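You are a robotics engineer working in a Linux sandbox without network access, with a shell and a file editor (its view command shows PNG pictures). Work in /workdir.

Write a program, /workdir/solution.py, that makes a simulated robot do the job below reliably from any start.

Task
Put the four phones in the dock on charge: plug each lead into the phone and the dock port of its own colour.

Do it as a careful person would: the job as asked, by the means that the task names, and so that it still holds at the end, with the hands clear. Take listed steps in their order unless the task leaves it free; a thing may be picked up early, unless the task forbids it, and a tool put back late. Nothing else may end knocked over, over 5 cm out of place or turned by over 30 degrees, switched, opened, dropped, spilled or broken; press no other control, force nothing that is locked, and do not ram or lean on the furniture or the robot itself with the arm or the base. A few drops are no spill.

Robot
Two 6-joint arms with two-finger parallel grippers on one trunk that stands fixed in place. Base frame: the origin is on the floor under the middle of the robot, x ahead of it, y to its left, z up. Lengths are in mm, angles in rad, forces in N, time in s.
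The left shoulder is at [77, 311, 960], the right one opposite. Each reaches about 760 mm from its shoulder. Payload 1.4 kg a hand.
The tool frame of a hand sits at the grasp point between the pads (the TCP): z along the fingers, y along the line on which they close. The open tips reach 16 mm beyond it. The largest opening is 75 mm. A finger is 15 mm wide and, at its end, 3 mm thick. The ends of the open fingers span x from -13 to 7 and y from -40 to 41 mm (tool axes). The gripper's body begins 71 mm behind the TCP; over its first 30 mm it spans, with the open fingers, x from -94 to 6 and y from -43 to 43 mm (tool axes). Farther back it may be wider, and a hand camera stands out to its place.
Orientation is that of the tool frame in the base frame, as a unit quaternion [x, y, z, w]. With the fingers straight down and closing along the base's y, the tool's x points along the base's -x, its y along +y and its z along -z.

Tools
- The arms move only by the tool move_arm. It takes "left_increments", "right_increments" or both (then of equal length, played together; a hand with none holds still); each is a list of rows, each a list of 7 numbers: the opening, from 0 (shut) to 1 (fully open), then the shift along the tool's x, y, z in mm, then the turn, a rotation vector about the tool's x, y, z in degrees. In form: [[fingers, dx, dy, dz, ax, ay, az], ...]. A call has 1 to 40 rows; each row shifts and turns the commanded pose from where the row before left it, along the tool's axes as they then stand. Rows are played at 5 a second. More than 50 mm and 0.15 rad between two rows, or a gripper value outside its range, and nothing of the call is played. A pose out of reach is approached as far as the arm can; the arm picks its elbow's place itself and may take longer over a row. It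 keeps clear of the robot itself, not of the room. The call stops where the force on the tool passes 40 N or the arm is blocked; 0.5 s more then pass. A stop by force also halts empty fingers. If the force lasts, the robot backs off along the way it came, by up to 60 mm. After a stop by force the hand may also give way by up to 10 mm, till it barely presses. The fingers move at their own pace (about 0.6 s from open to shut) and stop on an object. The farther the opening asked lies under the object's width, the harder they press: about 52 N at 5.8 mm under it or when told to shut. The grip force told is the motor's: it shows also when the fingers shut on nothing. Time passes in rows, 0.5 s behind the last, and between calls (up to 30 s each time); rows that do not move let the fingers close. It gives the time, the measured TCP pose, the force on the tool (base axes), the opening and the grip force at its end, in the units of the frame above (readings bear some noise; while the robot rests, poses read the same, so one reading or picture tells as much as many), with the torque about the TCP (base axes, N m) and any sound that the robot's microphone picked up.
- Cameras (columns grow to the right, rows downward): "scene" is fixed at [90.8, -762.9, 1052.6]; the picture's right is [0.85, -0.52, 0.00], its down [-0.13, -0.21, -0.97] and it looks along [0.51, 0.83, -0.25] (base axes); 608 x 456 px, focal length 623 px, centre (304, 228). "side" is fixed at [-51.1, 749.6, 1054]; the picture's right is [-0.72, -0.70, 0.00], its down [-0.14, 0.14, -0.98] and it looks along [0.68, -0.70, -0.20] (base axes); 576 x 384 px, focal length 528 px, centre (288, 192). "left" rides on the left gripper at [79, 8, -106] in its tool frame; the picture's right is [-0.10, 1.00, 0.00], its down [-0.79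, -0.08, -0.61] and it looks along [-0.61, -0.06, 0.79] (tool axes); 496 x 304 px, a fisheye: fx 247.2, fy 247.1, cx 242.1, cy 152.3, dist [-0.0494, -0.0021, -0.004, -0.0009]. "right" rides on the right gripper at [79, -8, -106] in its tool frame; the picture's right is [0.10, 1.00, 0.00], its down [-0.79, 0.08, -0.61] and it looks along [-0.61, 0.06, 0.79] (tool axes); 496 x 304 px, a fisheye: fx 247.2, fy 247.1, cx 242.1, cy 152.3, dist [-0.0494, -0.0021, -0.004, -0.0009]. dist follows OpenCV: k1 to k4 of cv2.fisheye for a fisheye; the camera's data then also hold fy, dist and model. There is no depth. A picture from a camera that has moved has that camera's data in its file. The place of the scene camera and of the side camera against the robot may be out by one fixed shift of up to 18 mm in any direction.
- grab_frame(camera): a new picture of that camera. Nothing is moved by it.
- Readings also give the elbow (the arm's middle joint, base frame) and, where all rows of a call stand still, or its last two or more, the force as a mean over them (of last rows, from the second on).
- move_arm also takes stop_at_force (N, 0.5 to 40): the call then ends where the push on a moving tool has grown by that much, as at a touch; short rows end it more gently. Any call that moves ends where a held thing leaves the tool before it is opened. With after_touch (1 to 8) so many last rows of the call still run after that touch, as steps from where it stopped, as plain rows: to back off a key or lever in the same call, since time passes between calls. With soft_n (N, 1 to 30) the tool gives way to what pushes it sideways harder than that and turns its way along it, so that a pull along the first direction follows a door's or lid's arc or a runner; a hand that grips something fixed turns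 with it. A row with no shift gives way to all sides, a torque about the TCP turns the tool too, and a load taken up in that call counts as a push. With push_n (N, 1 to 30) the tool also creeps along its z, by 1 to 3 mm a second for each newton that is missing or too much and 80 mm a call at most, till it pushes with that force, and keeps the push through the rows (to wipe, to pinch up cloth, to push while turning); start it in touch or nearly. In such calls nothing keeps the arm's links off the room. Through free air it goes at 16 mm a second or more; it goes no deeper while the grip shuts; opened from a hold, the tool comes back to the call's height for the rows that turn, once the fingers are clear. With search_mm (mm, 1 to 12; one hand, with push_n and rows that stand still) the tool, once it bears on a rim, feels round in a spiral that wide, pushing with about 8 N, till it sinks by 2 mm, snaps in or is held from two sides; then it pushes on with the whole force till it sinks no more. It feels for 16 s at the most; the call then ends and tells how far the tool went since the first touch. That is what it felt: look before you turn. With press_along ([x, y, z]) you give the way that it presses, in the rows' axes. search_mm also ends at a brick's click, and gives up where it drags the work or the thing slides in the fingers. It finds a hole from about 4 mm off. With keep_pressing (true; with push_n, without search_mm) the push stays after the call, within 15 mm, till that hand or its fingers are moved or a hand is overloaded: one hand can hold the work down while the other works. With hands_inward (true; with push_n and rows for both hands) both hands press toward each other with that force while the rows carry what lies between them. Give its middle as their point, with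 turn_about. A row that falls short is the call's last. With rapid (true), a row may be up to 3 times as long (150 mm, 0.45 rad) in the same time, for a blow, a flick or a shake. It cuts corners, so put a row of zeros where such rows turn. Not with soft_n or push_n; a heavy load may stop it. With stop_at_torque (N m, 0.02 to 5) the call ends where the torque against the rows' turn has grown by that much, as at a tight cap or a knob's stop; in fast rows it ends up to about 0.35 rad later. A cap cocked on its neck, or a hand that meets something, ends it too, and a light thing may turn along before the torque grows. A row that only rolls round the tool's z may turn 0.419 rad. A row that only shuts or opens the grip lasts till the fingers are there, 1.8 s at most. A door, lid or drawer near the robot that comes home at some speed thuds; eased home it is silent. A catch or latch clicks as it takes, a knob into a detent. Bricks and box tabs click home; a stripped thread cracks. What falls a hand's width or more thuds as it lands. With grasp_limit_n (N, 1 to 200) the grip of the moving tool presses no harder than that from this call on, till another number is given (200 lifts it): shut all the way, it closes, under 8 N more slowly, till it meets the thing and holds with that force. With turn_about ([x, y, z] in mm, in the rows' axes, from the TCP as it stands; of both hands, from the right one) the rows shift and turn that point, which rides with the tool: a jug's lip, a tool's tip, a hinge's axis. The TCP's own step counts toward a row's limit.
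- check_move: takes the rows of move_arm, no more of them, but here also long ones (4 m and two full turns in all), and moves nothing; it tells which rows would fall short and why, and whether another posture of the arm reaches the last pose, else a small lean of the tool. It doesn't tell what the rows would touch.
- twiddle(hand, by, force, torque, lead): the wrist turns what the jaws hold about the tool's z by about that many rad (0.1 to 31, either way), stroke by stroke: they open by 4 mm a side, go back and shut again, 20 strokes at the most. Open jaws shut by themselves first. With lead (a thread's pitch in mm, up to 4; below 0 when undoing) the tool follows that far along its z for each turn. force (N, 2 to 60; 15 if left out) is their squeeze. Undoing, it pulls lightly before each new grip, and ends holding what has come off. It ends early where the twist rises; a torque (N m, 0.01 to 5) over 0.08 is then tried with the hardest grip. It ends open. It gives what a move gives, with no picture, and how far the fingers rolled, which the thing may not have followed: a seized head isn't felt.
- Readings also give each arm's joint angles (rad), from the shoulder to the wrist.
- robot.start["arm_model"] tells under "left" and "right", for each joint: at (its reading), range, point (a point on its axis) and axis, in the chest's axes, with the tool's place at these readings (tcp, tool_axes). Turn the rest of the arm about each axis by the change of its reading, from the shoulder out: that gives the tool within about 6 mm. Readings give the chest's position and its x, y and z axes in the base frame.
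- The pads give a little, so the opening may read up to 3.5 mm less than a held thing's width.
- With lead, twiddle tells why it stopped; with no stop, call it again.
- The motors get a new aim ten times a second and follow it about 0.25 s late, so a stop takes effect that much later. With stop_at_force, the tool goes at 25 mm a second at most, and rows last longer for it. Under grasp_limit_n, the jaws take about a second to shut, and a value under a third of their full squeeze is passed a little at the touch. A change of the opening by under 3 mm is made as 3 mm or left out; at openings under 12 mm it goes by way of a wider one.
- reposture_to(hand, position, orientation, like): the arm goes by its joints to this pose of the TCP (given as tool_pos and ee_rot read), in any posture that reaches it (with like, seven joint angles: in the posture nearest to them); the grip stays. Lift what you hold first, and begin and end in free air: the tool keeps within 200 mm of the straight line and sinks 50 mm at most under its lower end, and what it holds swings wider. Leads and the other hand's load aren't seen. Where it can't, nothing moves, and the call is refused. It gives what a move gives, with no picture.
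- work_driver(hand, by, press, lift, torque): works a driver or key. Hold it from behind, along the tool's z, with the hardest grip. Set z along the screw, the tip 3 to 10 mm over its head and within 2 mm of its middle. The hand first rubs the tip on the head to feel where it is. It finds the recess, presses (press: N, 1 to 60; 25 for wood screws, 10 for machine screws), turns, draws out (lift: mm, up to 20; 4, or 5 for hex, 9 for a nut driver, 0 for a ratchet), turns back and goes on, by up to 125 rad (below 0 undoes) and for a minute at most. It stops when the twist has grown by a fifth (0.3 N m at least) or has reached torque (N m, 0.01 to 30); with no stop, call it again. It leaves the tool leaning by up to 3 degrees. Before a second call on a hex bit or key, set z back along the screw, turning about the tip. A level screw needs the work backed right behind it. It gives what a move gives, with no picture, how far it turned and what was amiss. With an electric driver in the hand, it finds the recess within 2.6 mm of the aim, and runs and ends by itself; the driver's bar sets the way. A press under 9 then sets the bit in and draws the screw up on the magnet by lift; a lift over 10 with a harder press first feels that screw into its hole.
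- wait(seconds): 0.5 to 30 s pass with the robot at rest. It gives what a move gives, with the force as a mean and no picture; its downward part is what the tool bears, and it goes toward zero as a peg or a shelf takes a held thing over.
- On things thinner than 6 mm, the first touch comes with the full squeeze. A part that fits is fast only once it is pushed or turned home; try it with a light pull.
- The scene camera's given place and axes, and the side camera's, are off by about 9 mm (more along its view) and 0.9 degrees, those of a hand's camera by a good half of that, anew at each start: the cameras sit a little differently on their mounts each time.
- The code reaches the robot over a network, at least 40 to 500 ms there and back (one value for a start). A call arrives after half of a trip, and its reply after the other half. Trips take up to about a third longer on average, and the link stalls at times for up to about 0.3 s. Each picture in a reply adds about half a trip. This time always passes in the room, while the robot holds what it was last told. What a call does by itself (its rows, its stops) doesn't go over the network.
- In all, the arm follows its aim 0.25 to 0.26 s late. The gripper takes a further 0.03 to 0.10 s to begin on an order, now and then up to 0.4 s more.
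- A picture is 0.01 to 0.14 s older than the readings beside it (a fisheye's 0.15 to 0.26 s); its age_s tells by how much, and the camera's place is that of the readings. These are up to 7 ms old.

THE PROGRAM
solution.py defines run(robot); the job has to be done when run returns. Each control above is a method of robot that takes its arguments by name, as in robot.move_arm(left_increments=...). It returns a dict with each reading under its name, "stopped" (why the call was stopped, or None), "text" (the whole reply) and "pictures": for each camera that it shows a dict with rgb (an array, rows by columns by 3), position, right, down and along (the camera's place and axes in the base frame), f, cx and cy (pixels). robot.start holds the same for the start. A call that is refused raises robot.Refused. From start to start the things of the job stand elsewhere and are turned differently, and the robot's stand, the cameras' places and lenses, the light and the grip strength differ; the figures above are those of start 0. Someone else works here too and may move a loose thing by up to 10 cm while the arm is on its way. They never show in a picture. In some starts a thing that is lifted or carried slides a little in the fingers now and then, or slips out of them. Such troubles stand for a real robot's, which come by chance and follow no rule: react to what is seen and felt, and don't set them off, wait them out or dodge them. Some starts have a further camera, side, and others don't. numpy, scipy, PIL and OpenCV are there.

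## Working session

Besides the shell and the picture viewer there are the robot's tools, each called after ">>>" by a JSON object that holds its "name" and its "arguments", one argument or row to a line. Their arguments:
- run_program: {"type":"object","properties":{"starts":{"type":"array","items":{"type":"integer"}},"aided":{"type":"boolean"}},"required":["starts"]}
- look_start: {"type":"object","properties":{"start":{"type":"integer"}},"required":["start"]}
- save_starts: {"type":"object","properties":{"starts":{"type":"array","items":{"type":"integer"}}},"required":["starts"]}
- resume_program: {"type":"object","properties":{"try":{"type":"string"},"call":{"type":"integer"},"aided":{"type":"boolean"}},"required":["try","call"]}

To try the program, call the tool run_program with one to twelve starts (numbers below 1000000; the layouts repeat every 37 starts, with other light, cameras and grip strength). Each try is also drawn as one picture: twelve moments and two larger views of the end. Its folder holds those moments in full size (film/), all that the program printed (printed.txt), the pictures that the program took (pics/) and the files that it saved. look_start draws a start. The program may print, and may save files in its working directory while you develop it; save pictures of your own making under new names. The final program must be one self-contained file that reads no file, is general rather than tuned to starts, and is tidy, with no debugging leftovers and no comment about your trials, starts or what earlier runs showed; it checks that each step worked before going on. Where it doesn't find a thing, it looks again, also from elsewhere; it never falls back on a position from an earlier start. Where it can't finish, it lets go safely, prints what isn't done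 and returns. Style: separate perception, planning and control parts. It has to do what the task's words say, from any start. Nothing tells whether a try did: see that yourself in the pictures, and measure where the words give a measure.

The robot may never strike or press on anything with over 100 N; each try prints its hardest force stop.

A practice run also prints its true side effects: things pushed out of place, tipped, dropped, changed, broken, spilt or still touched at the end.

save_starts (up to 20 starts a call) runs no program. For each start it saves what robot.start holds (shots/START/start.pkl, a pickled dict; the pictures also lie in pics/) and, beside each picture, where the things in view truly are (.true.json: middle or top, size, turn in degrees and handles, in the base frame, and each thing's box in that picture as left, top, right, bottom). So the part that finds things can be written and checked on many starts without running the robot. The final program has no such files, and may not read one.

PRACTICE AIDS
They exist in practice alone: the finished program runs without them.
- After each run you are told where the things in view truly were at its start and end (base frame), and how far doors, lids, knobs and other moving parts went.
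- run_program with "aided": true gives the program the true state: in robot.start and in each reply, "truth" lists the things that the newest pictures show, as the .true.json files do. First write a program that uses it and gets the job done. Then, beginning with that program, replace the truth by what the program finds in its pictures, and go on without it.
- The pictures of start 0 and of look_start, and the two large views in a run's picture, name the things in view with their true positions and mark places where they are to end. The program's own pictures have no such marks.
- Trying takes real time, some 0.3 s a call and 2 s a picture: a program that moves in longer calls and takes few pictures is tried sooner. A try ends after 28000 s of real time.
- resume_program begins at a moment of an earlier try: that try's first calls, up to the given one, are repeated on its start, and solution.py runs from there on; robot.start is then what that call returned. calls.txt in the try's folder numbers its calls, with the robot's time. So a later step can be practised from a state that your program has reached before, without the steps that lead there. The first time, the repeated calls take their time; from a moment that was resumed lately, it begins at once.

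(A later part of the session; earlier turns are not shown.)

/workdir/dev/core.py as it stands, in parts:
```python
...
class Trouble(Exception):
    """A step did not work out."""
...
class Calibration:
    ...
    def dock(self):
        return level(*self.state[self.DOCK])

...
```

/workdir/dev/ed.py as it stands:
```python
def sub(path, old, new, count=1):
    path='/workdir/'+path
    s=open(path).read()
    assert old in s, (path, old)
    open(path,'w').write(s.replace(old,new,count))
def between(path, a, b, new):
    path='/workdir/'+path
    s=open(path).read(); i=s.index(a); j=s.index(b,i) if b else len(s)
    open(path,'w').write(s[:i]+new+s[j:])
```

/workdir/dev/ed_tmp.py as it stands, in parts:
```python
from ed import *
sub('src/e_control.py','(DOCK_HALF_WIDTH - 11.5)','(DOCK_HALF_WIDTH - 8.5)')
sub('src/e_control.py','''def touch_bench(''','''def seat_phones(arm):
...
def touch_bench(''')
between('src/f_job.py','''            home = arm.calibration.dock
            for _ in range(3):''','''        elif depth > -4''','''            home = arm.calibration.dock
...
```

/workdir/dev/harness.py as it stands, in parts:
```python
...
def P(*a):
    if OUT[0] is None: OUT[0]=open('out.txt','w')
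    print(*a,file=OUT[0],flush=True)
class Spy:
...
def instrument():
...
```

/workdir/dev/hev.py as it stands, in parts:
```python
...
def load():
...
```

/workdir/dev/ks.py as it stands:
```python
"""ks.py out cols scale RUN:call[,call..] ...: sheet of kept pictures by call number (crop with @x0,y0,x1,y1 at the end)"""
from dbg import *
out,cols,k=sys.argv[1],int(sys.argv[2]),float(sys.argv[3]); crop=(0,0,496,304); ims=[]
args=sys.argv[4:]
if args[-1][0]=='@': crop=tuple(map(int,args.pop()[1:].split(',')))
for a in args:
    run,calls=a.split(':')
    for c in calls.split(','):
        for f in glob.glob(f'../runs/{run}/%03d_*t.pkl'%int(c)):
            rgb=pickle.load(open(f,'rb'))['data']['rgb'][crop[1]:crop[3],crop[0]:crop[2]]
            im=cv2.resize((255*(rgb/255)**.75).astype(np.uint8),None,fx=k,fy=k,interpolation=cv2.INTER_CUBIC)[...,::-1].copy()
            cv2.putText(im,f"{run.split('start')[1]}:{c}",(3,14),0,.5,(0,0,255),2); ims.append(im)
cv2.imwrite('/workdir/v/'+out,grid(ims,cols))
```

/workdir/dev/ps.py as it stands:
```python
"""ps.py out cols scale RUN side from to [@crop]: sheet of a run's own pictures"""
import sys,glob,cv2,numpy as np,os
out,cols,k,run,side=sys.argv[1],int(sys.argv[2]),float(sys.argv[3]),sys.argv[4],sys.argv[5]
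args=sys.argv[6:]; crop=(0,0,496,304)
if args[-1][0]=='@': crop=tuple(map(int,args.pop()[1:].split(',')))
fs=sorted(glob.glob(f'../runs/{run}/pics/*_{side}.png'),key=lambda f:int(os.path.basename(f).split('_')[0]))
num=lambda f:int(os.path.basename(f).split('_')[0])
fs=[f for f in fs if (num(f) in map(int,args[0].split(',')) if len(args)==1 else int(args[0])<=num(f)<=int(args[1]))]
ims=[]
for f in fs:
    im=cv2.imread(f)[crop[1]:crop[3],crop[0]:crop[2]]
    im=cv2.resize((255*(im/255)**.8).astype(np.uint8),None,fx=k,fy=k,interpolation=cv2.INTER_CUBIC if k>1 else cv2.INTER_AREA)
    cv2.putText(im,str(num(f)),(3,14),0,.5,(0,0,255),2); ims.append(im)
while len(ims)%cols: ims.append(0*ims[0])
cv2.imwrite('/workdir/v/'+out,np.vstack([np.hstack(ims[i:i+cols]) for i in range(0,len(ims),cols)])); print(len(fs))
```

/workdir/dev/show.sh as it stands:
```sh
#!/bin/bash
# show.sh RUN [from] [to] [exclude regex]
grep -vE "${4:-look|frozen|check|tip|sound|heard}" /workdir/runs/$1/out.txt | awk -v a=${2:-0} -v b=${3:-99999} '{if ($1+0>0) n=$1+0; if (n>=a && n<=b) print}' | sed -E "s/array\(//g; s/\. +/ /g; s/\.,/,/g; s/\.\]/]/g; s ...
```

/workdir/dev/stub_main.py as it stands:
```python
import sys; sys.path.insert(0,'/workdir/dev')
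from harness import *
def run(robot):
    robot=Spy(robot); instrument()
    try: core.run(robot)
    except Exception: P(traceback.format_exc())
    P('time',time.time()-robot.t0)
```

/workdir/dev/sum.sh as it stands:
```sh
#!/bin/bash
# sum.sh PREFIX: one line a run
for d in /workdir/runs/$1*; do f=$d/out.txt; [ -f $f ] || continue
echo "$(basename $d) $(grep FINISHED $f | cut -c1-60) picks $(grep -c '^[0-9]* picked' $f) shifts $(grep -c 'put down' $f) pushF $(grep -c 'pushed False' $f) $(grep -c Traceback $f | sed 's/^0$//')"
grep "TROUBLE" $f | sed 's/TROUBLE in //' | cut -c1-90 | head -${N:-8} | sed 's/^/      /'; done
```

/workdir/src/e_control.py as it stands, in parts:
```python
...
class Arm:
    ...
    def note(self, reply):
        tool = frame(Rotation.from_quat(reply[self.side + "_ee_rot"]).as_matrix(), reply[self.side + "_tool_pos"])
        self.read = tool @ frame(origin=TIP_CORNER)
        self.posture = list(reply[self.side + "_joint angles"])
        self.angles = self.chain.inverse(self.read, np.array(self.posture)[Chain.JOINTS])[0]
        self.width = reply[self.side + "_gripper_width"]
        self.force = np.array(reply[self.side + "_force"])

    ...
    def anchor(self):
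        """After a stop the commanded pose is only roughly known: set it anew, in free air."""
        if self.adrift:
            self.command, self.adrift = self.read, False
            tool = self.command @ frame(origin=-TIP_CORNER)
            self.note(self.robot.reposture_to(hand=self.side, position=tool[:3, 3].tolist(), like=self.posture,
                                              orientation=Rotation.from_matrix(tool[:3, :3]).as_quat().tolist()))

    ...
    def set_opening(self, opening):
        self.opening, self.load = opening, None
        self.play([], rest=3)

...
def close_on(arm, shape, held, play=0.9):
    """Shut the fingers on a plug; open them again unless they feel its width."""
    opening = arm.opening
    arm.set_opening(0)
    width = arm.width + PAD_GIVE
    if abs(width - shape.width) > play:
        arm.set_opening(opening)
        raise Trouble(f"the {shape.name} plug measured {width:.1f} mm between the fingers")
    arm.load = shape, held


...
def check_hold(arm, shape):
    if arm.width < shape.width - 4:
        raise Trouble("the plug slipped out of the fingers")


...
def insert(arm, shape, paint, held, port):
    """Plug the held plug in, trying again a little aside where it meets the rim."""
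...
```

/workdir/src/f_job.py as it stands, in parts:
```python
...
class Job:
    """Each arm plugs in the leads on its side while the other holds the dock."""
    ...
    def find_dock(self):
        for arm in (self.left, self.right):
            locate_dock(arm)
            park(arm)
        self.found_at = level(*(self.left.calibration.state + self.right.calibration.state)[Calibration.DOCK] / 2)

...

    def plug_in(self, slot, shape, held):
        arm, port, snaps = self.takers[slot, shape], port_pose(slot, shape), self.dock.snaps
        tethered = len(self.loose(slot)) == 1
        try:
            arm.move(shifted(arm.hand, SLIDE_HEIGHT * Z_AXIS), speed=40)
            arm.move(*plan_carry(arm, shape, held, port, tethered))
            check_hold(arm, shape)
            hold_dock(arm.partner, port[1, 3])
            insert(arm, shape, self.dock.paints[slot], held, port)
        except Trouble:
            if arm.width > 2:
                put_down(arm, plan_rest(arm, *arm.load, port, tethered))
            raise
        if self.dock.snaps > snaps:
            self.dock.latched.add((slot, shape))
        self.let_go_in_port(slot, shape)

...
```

View /workdir/v/a2.png

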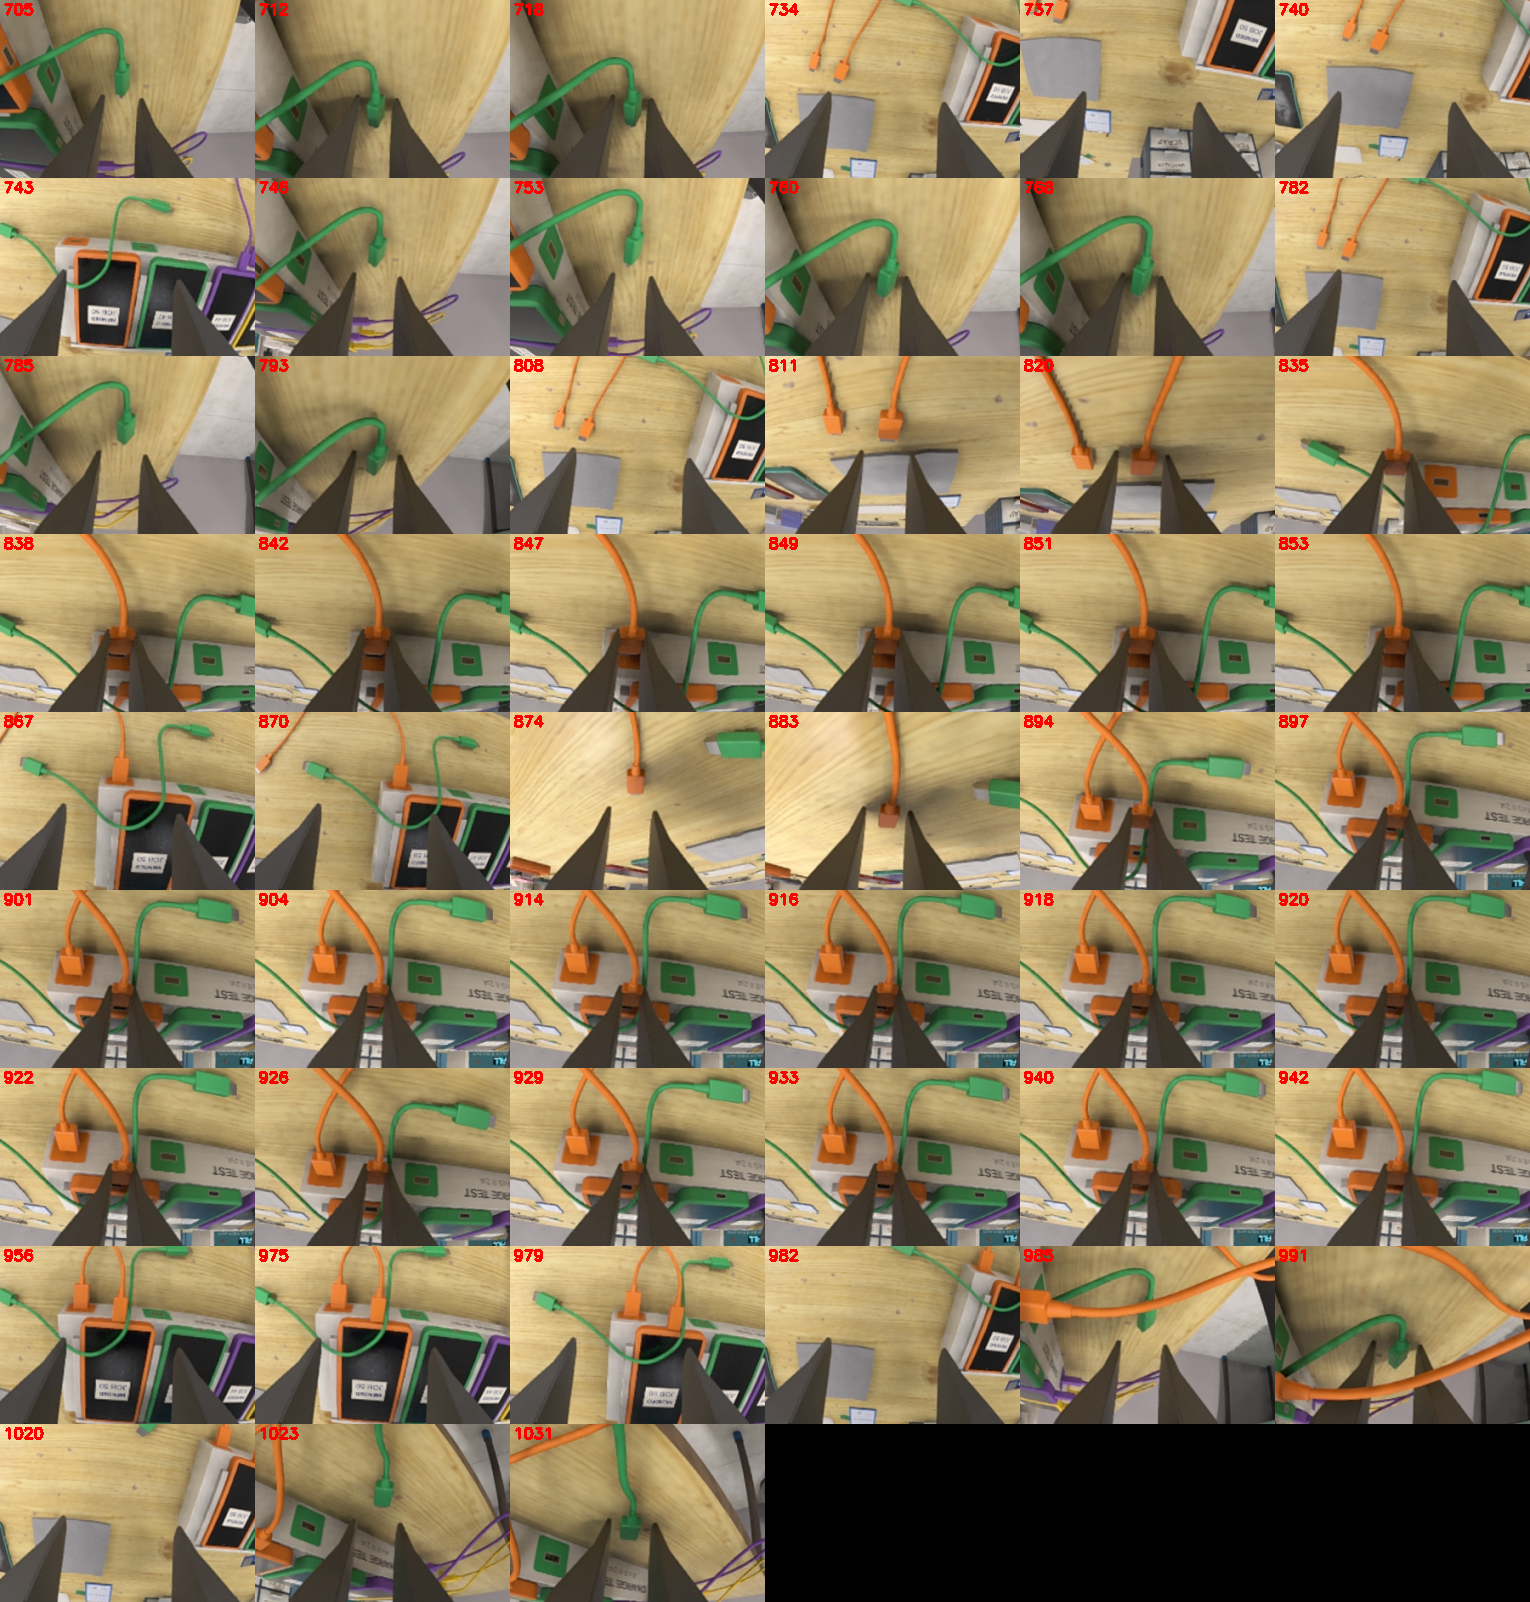

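```bash
cd /workdir; grep -n "^def \|^class " src/b_perception.py; sed -n '/^def find_held_plug/,/^def find_seated/p' src/b_perception.py; cat dev/hev.py
```

```text
18:def join(outlines):
22:def select(outline, keep):
26:def edge(start, end, places, outward, paint):
33:def rectangle(middle, half_u, half_v, counts, paint, hole=False):
44:def dock_outline(paints, eye, plug_boxes):
59:def fingertip_outline(opening):
71:def plug_outline(shape, paint, eye):
96:class Picture:
143:def find_edges(picture, pose, outline, reach, masked, on_bench):
182:def fit_outline(picture, outline, place, spread, start=None, reaches=(3, 2, 1.5), masked=True):
211:def find_camera_mount(pictures, given_mount):
233:def dock_marks():
245:def score_dock_poses(picture, poses, blur):
253:def search_dock(picture, camera):
274:def fit_dock(picture, hand, mount, doubt, paints, plug_boxes):
297:def fit_plug(picture, camera, shape, paint, pose, spread, reaches=(3, 2, 1.5), with_front=True):
310:class BenchMap:
401:def middle_of(plug):
405:def coincide(plug, other):
410:def best_reading(sightings, worth):
416:def find_plugs(picture, camera, bench, paint, shapes):
432:def merge_sightings(old, new, bench):
440:def refine_plug(picture, camera, shape, paint, pose):
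448:def paint_shown(picture, camera, shape, paint, pose):
454:def find_held_plug(picture, mount, shape, paint, held):
497:def find_seated_plug(picture, camera, shape, paint, port):
def find_held_plug(picture, mount, shape, paint, held):
    """The pose of a plug between the pads (in the hand frame), or None if it does not show.

    It was taken as held, but may have lain askew, or slid or tipped since. That shows in three
    edges: the bottom of its rear, where its tint begins, and the two ends of its top.
    """
    eye = carry(invert(held), mount[:3, 3])
    pivot = frame(origin=(13 - shape.length, 0, 0))
    across = unit(np.cross(Y_AXIS, eye - pivot[:3, 3]))
    offsets = np.arange(-12, 12.01, 0.1)
    colour, top = np.dstack([picture.hue, np.log(picture.brightness + 5)]), shape.height / 2 - 0.5
    corners = np.array([[0.6 - shape.length, 0, -top], [0.6 - shape.length, 0, top], [-1, 0, top]])

    def change_at(corner, shares):
        line = corner + np.outer(shares, shape.width * Y_AXIS)
        pixels = picture.project(carry(invert(mount) @ held, line + offsets[:, None, None] * across))
        return 10 * gaussian_filter1d(picture.sample(colour, pixels).mean(axis=1), 4, axis=0, order=1)

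    def tipped(pitch):
        return pivot @ twist([0, 0, 0, 0, pitch, 0]) @ invert(pivot)

    flanks = np.array([-0.38, -0.32, -0.26, 0.26, 0.32, 0.38])
    changes = (np.maximum(change_at(corners[0], flanks)[:, :2] @ unit(HUES[paint]), 0),
               np.linalg.norm(change_at(corners[1], flanks), axis=1),
               np.linalg.norm(change_at(corners[2], np.linspace(-0.33, 0.33, 9)), axis=1))
    peaks = [change / (maximum_filter(change, 21) + faint) for change, faint in zip(changes, (0.15, 0.15, 0.07))]
    readings = []
    for pitch in np.arange(-30, 30.1, 0.5):
        places = carry(tipped(pitch), corners)
        shifts = (places - corners) @ across
        bottom, rear, front = (np.interp(offsets + shift, offsets, peak) for shift, peak in zip(shifts, peaks))
        # Where the top is seen edge-on, its two ends make only one edge.
        distinct = min(1, 0.5 + abs(np.cross(unit(places[1] - eye), places[2] - eye)[1]) / 4)
        likely = 0.3 * np.exp(-(pitch / 3) ** 2 - (offsets / 1.5) ** 2) - (pitch / 90) ** 2 - (offsets / 20) ** 2
        score = (bottom + distinct * rear + front + likely) * (front > 0.2) * (bottom > 0.2)
        readings.append((score.max(), pitch, offsets[score.argmax()] + shifts[2]))
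    score, pitch, front = max(readings)
    if score <= 0:
        return None
    pose = tipped(pitch * np.clip(abs(pitch) / 2 - 1, 0, 1))
    return held @ shifted(pose, (front - (carry(pose, corners[2]) - corners[2]) @ across) * across)


def find_seated_plug(picture, camera, shape, paint, port):
from dbg import *
import os
S=pickle.load(open('hset.pkl','rb'))
def load():
    if os.path.exists('hset_pics.pkl'): 
        C=pickle.load(open('hset_pics.pkl','rb'))
    else: C={}
    for o in S:
        if o['f'] not in C:
            d=pickle.load(open(o['f'],'rb')); dd={k:v for k,v in d['data'].items()}; dd['rgb']=dd['rgb'][85:200,185:305].copy(); dd['cx']-=185; dd['cy']-=85; C[o['f']]=dict(data=dd,mount=d['mount'],hand=d['hand'],width=d['width'])
    pickle.dump(C,open('hset_pics.pkl','wb'))
    return C
C=load(); PICS={}
def pic(o):
    if o['f'] not in PICS: PICS[o['f']]=Picture(C[o['f']]['data'])
    return PICS[o['f']]
def evaluate(fn,show=25,bad=4):
    R=[]
    for i,o in enumerate(S):
        shape=WIDE if o['shape']=='wide' else SLIM
        r=fn(pic(o),C[o['f']]['mount'],shape,o['paint'],o['held'])
        if r is None: R.append((i,o['pitch'],np.nan,np.nan,np.nan)); continue
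        rel=invert(o['held'])@r; mid=carry(rel,(shape.tip-(45 if shape is WIDE else 40)/2,0,0))
        R.append((i,o['pitch'],untwist(rel)[4],o['centre'][2],mid[2]))
    R=np.array(R); e=R[:,2]-R[:,1]
    print('none',np.isnan(e).sum(),'|e|>3',(np.abs(e)>3).sum(),'>5',(np.abs(e)>5).sum(),'>8',(np.abs(e)>8).sum())
    for lo,hi in((-30,-3),(-3,3),(3,7),(7,12),(12,30)):
        k=(R[:,1]>=lo)&(R[:,1]<hi)&~np.isnan(e); dz=(R[k,4]-R[k,3])
        print((lo,hi),k.sum(),'pitch err med %.1f mad %.1f'%(np.median(e[k]),np.median(np.abs(e[k]-np.median(e[k])))),'>4:',(np.abs(e[k])>4).sum(),' dz med %.1f mad %.1f >2: %d'%(np.median(dz),np.median(np.abs(dz-np.median(dz))),(np.abs(dz-np.median(dz))>2).sum()))
    n=0
    for r in R:
        if not abs(r[2]-r[1])<=bad and n<show: o=S[int(r[0])]; print(int(r[0]),o['f'][8:],o['shape'],COLOURS[o['paint']],o['first'],r[1:].round(1)); n+=1
    return R
if __name__=='__main__': evaluate(find_held_plug,60)
```

```bash
cd /workdir/dev; python3 ks.py a1.png 3 4 081_start237:819,832,835 @185,85,305,200; python3 ps.py a2.png 3 4 084_start319 right 495,510,513 @185,85,305,200; python3 - <<'E'
import cv2,numpy as np
a=cv2.imread('/workdir/v/a1.png'); b=cv2.imread('/workdir/v/a2.png'); print(a.shape,b.shape)
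cv2.imwrite('/workdir/v/a1.png',np.vstack([a,b]))
E
```

```text
3
(460, 1440, 3) (460, 1440, 3)
```

View /workdir/v/a1.png

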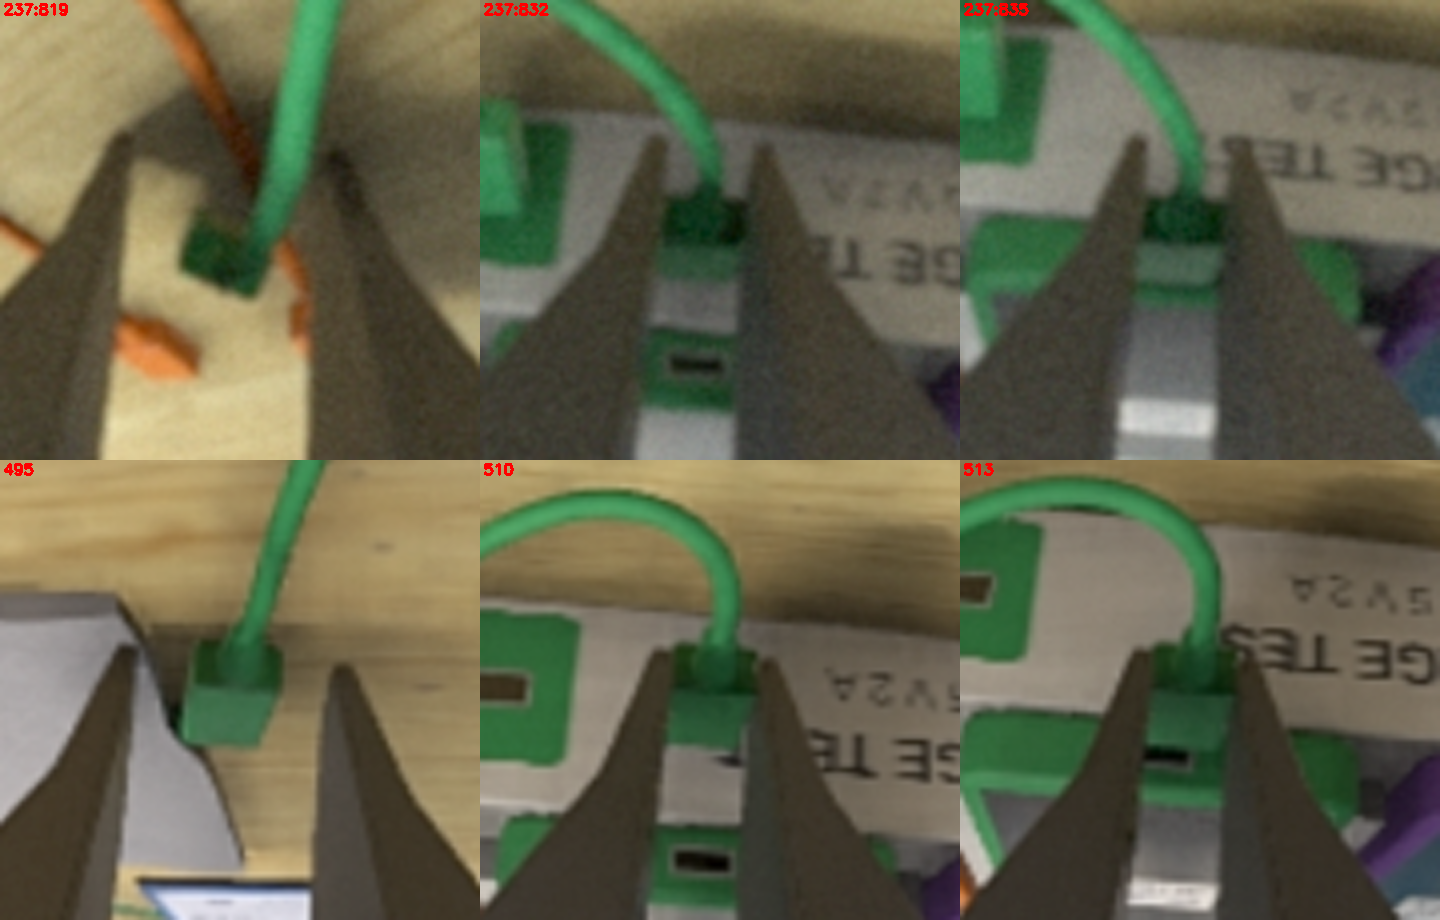

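```bash
cd /workdir; sed -n '/^def middle_of/,/^def find_held_plug/p' src/b_perception.py; sed -n 524,554p runs/084_start319/calls.txt | tr '\n' ';'
```

```text
def middle_of(plug):
    return carry(plug.pose, -plug.shape.length / 2 * X_AXIS)


def coincide(plug, other):
    """Whether two sightings are of the same body."""
    return np.linalg.norm((middle_of(plug) - middle_of(other))[:2]) < 12


def best_reading(sightings, worth):
    """The sightings, one of each shape at the most, that are worth most together."""
    pairs = [pair for pair in itertools.combinations(sightings, 2) if pair[0].shape is not pair[1].shape and not coincide(*pair)]
    return list(max([(), *zip(sightings), *pairs], key=lambda plugs: sum(map(worth, plugs))))


def find_plugs(picture, camera, bench, paint, shapes):
    """The plugs of one lead that a picture shows lying on the bench."""
    found = []
    for place, yaw in bench.plug_candidates(paint, 4):
        for shape in shapes:
            pose = level(*place, shape.height / 2, yaw) @ level(shape.length / 2, 0, 0)
            fit, pose = fit_plug(picture, camera, shape, paint, pose, [8, 8, 1.5, 2, 2, 15], (5, 3, 2, 1.5))
            rim = carry(pose, [[x, y, 0] for x in (-shape.length - 3, 2) for y in (-3, 3)])
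            neck = bench.at(carry(pose, [[-shape.length - 4, 0, 0]]))[0, paint]
            tip = picture.sample(picture.likeness, picture.project(carry(fit.pose, [[3.5, 0, shape.height / 2]])))[0, paint]
            if fit.share > 0.5 and fit.inliers >= 10 and bench.share_seen(rim) > 0.7 and neck > 0.3:
                quality = fit.snugness - abs(fit.values[2]) / 20 - 0.4 * tip
                found.append(Lying(shape, paint, pose, quality, apart(camera, pose), bench))
    return best_reading(found, lambda plug: plug.quality - 0.37)


def merge_sightings(old, new, bench):
    """Of two sightings of one body the newer is kept, unless it is from much farther away. An
    old one is also dropped where a new map shows the bench bare."""
    old = [plug for plug in old if not bench.is_bare(plug.paint, middle_of(plug))
           and not any(coincide(plug, other) and other.distance < plug.distance + 40 for other in new)]
    return old + [plug for plug in new if not any(coincide(plug, other) for other in old)]


def refine_plug(picture, camera, shape, paint, pose):
    """The pose of a plug that lies at a known height near an expected one, or None."""
    fits = [fit_plug(picture, camera, shape, paint, pose @ level(x, y, 0), [4, 4, 0.3, 1, 1, 4], (5, 3, 2, 1.5))
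            for x, y in ((0, 0), (-7, 0), (7, 0), (0, 5), (0, -5), (-7, 5), (-7, -5))]
    fit, pose = max(fits, key=lambda entry: entry[0].inliers)
    return pose if fit.share > 0.45 and fit.inliers >= 10 else None


def paint_shown(picture, camera, shape, paint, pose):
    """How much of its colour shows on the rear half of a plug that is expected to have this pose."""
    rear = [[x - shape.length, y, shape.height / 2] for x in (1.5, 5, 9) for y in (-3.5, 0, 3.5)]
    return picture.sample(picture.likeness, picture.project(carry(invert(camera) @ pose, rear)))[:, paint].mean()


def find_held_plug(picture, mount, shape, paint, held):
524 872.4 s grab_frame;525 874.3 s check_move;526 880.5 s move_arm;527 880.8 s grab_frame;528 881.7 s check_move;529 884.1 s move_arm;530 885.3 s move_arm;531 886.5 s move_arm;532 887.7 s move_arm;533 888.0 s grab_frame;534 890.4 s move_arm;535 892.4 s move_arm;536 893.6 s move_arm;537 894.8 s move_arm;538 896.0 s move_arm;539 897.2 s move_arm;540 897.5 s grab_frame;541 899.5 s move_arm;542 901.5 s move_arm;543 901.9 s check_move;544 904.2 s move_arm;545 904.6 s check_move;546 910.2 s move_arm;547 910.5 s check_move;548 913.9 s move_arm;549 914.2 s grab_frame;550 914.7 s check_move;551 918.1 s move_arm;552 918.4 s check_move;553 920.4 s move_arm;554 920.7 s grab_frame;
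```

>>> {"name": "save_starts", "arguments": {
  "starts": [319]
}}

```text
shots/319: start.pkl, pics/000_scene.true.json, pics/000_right.true.json, pics/000_left.true.json, pics/000_side.true.json
```

```bash
cd /workdir; python3 - <<'E'
import sys; sys.path.insert(0,'/workdir/dev')
from ed import sub
sub('src/e_control.py','''    """Shut the fingers on a plug; open them again unless they feel its width."""''',
'''    """Shut the fingers on a plug; open them again unless they feel its width or, if it stands on edge, its height."""''')
sub('src/e_control.py','''    if abs(width - shape.width) > play:
        arm.set_opening(opening)''','''    if min(abs(width - shape.width), abs(width - shape.height)) > play:
        arm.set_opening(opening)''')
sub('src/e_control.py','''        raise Trouble("the plug slipped out of the fingers")''',
'''        raise Trouble("the plug is on edge in the fingers" if arm.width > shape.height - 3 else "the plug slipped out of the fingers")''')
sub('src/f_job.py','''    def plug_in(self, slot, shape, held):
''','''    def plug_in(self, slot, shape, held):
        """Carry the held plug to its port and plug it in. One that is held badly is laid down there with its cord slack."""
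''')
E
bash dev/build.sh
cat > dev/res_raw.sh <<'Y'
#!/bin/bash
# res_raw.sh START "plugged list" "stmt": resume from a try that has no frozen job
cat > /workdir/solution.py <<X
import sys; sys.path.insert(0,'/workdir/dev')
from harness import *
def run(robot):
    now=robot.start
    robot=Spy(robot); instrument()
    robot.start=pickle.load(open('/workdir/shots/$1/start.pkl','rb'))
    job=Job(robot)
    try:
        for a in (job.left,job.right): a.note(now); a.command=a.read; a.adrift=True; a.anchor()
        job.plugged=set($2); job.dock.occupied=set(job.plugged); job.dock.latched=set(job.plugged)
        job.find_dock()
        $3
    except Exception: P(traceback.format_exc())
    P('time',time.time()-robot.t0)
X
Y
bash dev/res_raw.sh 319 "itertools.product((0,1),(WIDE,SLIM))" "job.connect(2); job.finish()"; cat solution.py
```

```text
import sys; sys.path.insert(0,'/workdir/dev')
from harness import *
def run(robot):
    now=robot.start
    robot=Spy(robot); instrument()
    robot.start=pickle.load(open('/workdir/shots/319/start.pkl','rb'))
    job=Job(robot)
    try:
        for a in (job.left,job.right): a.note(now); a.command=a.read; a.adrift=True; a.anchor()
        job.plugged=set(itertools.product((0,1),(WIDE,SLIM))); job.dock.occupied=set(job.plugged); job.dock.latched=set(job.plugged)
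        job.find_dock()
        job.connect(2); job.finish()
    except Exception: P(traceback.format_exc())
    P('time',time.time()-robot.t0)
```

>>> {"name": "resume_program", "arguments": {
  "try": "084_start319",
  "call": 553,
  "aided": true
}}

```text
start 319: the program ran to its end; ended at 1275 s after 203 calls; force stops 0; side effects: none; picture: runs/086_start319/film.png
truly, at the start (base frame, mm): yellow lead middle [442.0, 329.0, 722.0]; wide yellow plug middle [527.0, 305.0, 724.0], turned -120.0 degrees; slim yellow plug middle [506.0, 269.0, 724.0], turned -119.0 degrees; purple lead middle [519.0, 229.0, 722.0]; wide purple plug middle [606.0, 247.0, 724.0], turned -91.0 degrees; slim purple plug middle [604.0, 205.0, 724.0], turned -92.0 degrees; green lead middle [629.0, -276.0, 722.0]; wide green plug middle [706.0, -234.0, 724.0], turned -76.0 degrees; slim green plug middle [717.0, -275.0, 724.0], turned -76.0 degrees; orange lead middle [492.0, -351.0, 722.0]; wide orange plug middle [580.0, -360.0, 724.0], turned -110.0 degrees; slim orange plug middle [566.0, -400.0, 724.0], turned -110.0 degrees; orange phone middle [542.0, -146.0, 771.0], turned -89.0 degrees; green phone middle [541.0, -64.0, 771.0], turned -89.0 degrees; purple phone middle [540.0, 18.0, 771.0], turned -89.0 degrees; charging dock middle [544.0, -22.0, 748.0], turned -89.0 degrees
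truly, at the end (base frame, mm): yellow lead middle [377.0, 113.0, 735.0]; wide yellow plug middle [457.0, 141.0, 742.0], turned -89.0 degrees; slim yellow plug middle [457.0, 101.0, 771.0], turned -89.0 degrees; purple lead middle [378.0, 32.0, 736.0]; wide purple plug middle [458.0, 59.0, 742.0], turned -89.0 degrees; slim purple plug middle [458.0, 18.0, 771.0], turned -89.0 degrees; green lead middle [379.0, -83.0, 739.0]; wide green plug middle [460.0, -106.0, 742.0], turned 91.0 degrees; slim green plug middle [459.0, -65.0, 771.0], turned 91.0 degrees; orange lead middle [492.0, -351.0, 722.0]; wide orange plug middle [580.0, -360.0, 724.0], turned -110.0 degrees; slim orange plug middle [566.0, -400.0, 724.0], turned -110.0 degrees; orange phone middle [542.0, -146.0, 771.0], turned -89.0 degrees; ultraviolet curing lamp middle [695.0, 280.0, 752.0], turned -90.0 degrees; curing lamp key middle [695.0, 240.0, 784.0], slid to -0.0 (shut 0.0, open 2.0); yellow phone middle [539.0, 101.0, 771.0], turned -89.0 degrees
truly, parts that move: new phone battery pull tab turns from -9 (shut) to 180 (open) degrees: -9 at the start, -9 to -9 on the way, -9 at the end; curing lamp key slides from 0 (shut) to 2 (open) mm: -0 at the start, -0 to -0 on the way, -0 at the end
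Setback: the plug is on edge in the fingers.
Not done: the wide plug of the orange lead is not in its port.
Not done: the slim plug of the orange lead is not in its port.
```

```bash
cd /workdir; W=200 bash dev/show.sh 086_start319 0 9999 "frozen|check|tip|look"; bash dev/sum.sh 086
```

```text
20 located left [463.2 -22.3 720.7 0.6 0 -0.1 0.5 1.7 -0.3 1 ] [-2.1 -2.9 4 ]
40 located right [456.6 -25.5 723.7 0.2 -0.2 -0.2 0.6 3.3 -0.4 -2.1] [-1.2 -5.9 5.6]
== connect 2 t 25
42 takers llllrrrr
 45 plugs green [(wide, [-12, -280, 5, -107], 0.94, 260), (slim, [-55, -30, 4, 90], 0.54, 365)]
 46 grip [-55 -49 0 90 -30 0] 27.0
 48 plugs green []
 53 touch [-55.9 -51.5 0.6 89.9 -29.9 0.2] aim [-55.4 -51.9] [-1.4 -1.4 8.7]
55 picked slim w 7.0 [1.6 -1.3 0.8] (0.21, 0.29)
 57 carry [[-56, -29, 130], [-14, -221, 317], [-15, -221, 293], [-23, -162, 259], [-32, -97, 205], [-39, -48, 130], [-21, -41, 72], [-21, -41, 33]]
 68 touch [-59.8 -61 0.7 90.5 -31 -0.3] aim [-60 -61.5] [-2.1 -0.3 6.5]
70 put down [-60 -61.5 0 90.1 -30.8 -0.2]
-- recover
 82 plugs green [(wide, [12, -275, 5, -77], 0.91, 262), (slim, [-59, -43, 4, 78], 0.6, 356)]
 83 grip [-63 -62 0 78 -30 0] 27.0
 85 plugs green [(slim, [-59, -46, 3, 75], 0.75, 164)]
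 92 touch [-65.6 -64.9 0.9 74.7 -30.4 0.4] aim [-64.8 -66.3] [-2.8 -2.5 7.2]
94 picked slim w 11.8 [0.6 -1.4 1.2] (0.97, 0.97)
 96 carry [[-60, -47, 130], [-14, -221, 317], [-15, -221, 293], [-23, -162, 259], [-32, -97, 205], [-39, -48, 130], [-21, -41, 72], [-21, -41, 33]]
105 hold [67 165 48.2 -0.1 -9.2 0 ] [-2.3 0 26.3]
 106 in hand [-0.1 -0.3 0 ] ([-34, -41, 33], -180, 90)
 115 lined up [-1.2 -0.4 0.5 -0.1 -0.1 0 ] (175, 0.86) [-1.5 -1.4 1.7] ([-22, -41, 51], -180, 91)
 129 heard: snap
 130 pushed True [-1.4 0.1 3.8] ([-14, -42, 51], -180, 91)
142 seated slim green -0.3 (1.0, 1.0) {wide: ([-28, -224, 4], 130, 90), slim: ([-14, -42, 51], -180, 90)}
 145 plugs green [(wide, [-18, -235, 4, -51], 0.86, 288)]
 146 grip [-32 -218 0 -51 -30 0] 30.0
 148 plugs green [(wide, [-16, -236, 4, -50], 0.9, 171)]
 155 touch [-32.5 -217.8 0.7 -49.1 -30 -0.7] aim [-31.9 -216.9] [-2.6 0.7 9.5]
157 picked wide w 14.8 [1.1 -1.2 0.4] (0.94, 0.94)
 159 carry [[-16, -235, 72], [-23, -123, 72], [-23, -123, 22]]
166 hold [64.1 85.8 45.7 -27.5 -20.6 0.3] [-0.4 -0.5 27 ]
 167 in hand [0 0.1 0 ] ([-38, -124, 22], 179, 91)
 174 lined up [-2.4 -0.4 -0.2 0.2 0.1 0 ] (91, 0.95) [0.1 0.7 1.2] ([-25, -82, 22], -180, 90)
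 188 heard: snap
 189 pushed True [0.1 1.1 3.9] ([-13, -83, 22], -180, 90)
201 seated wide green 0.3 (1.0, 1.0) {wide: ([-13, -82, 22], -180, 90), slim: ([-14, -41, 51], -180, 90)}
FINISHED 6 calls 203 clock 1275.1
time 218.31396651268005
086_start319 FINISHED 6 calls 203 clock 1275.1 picks 3 shifts 1 pushF 0 
      60 check_hold the plug is on edge in the fingers
```

```bash
cd /workdir; cp -r src bak/src_086; cp dev/stub_main.py solution.py
```

```text
(no output)
```

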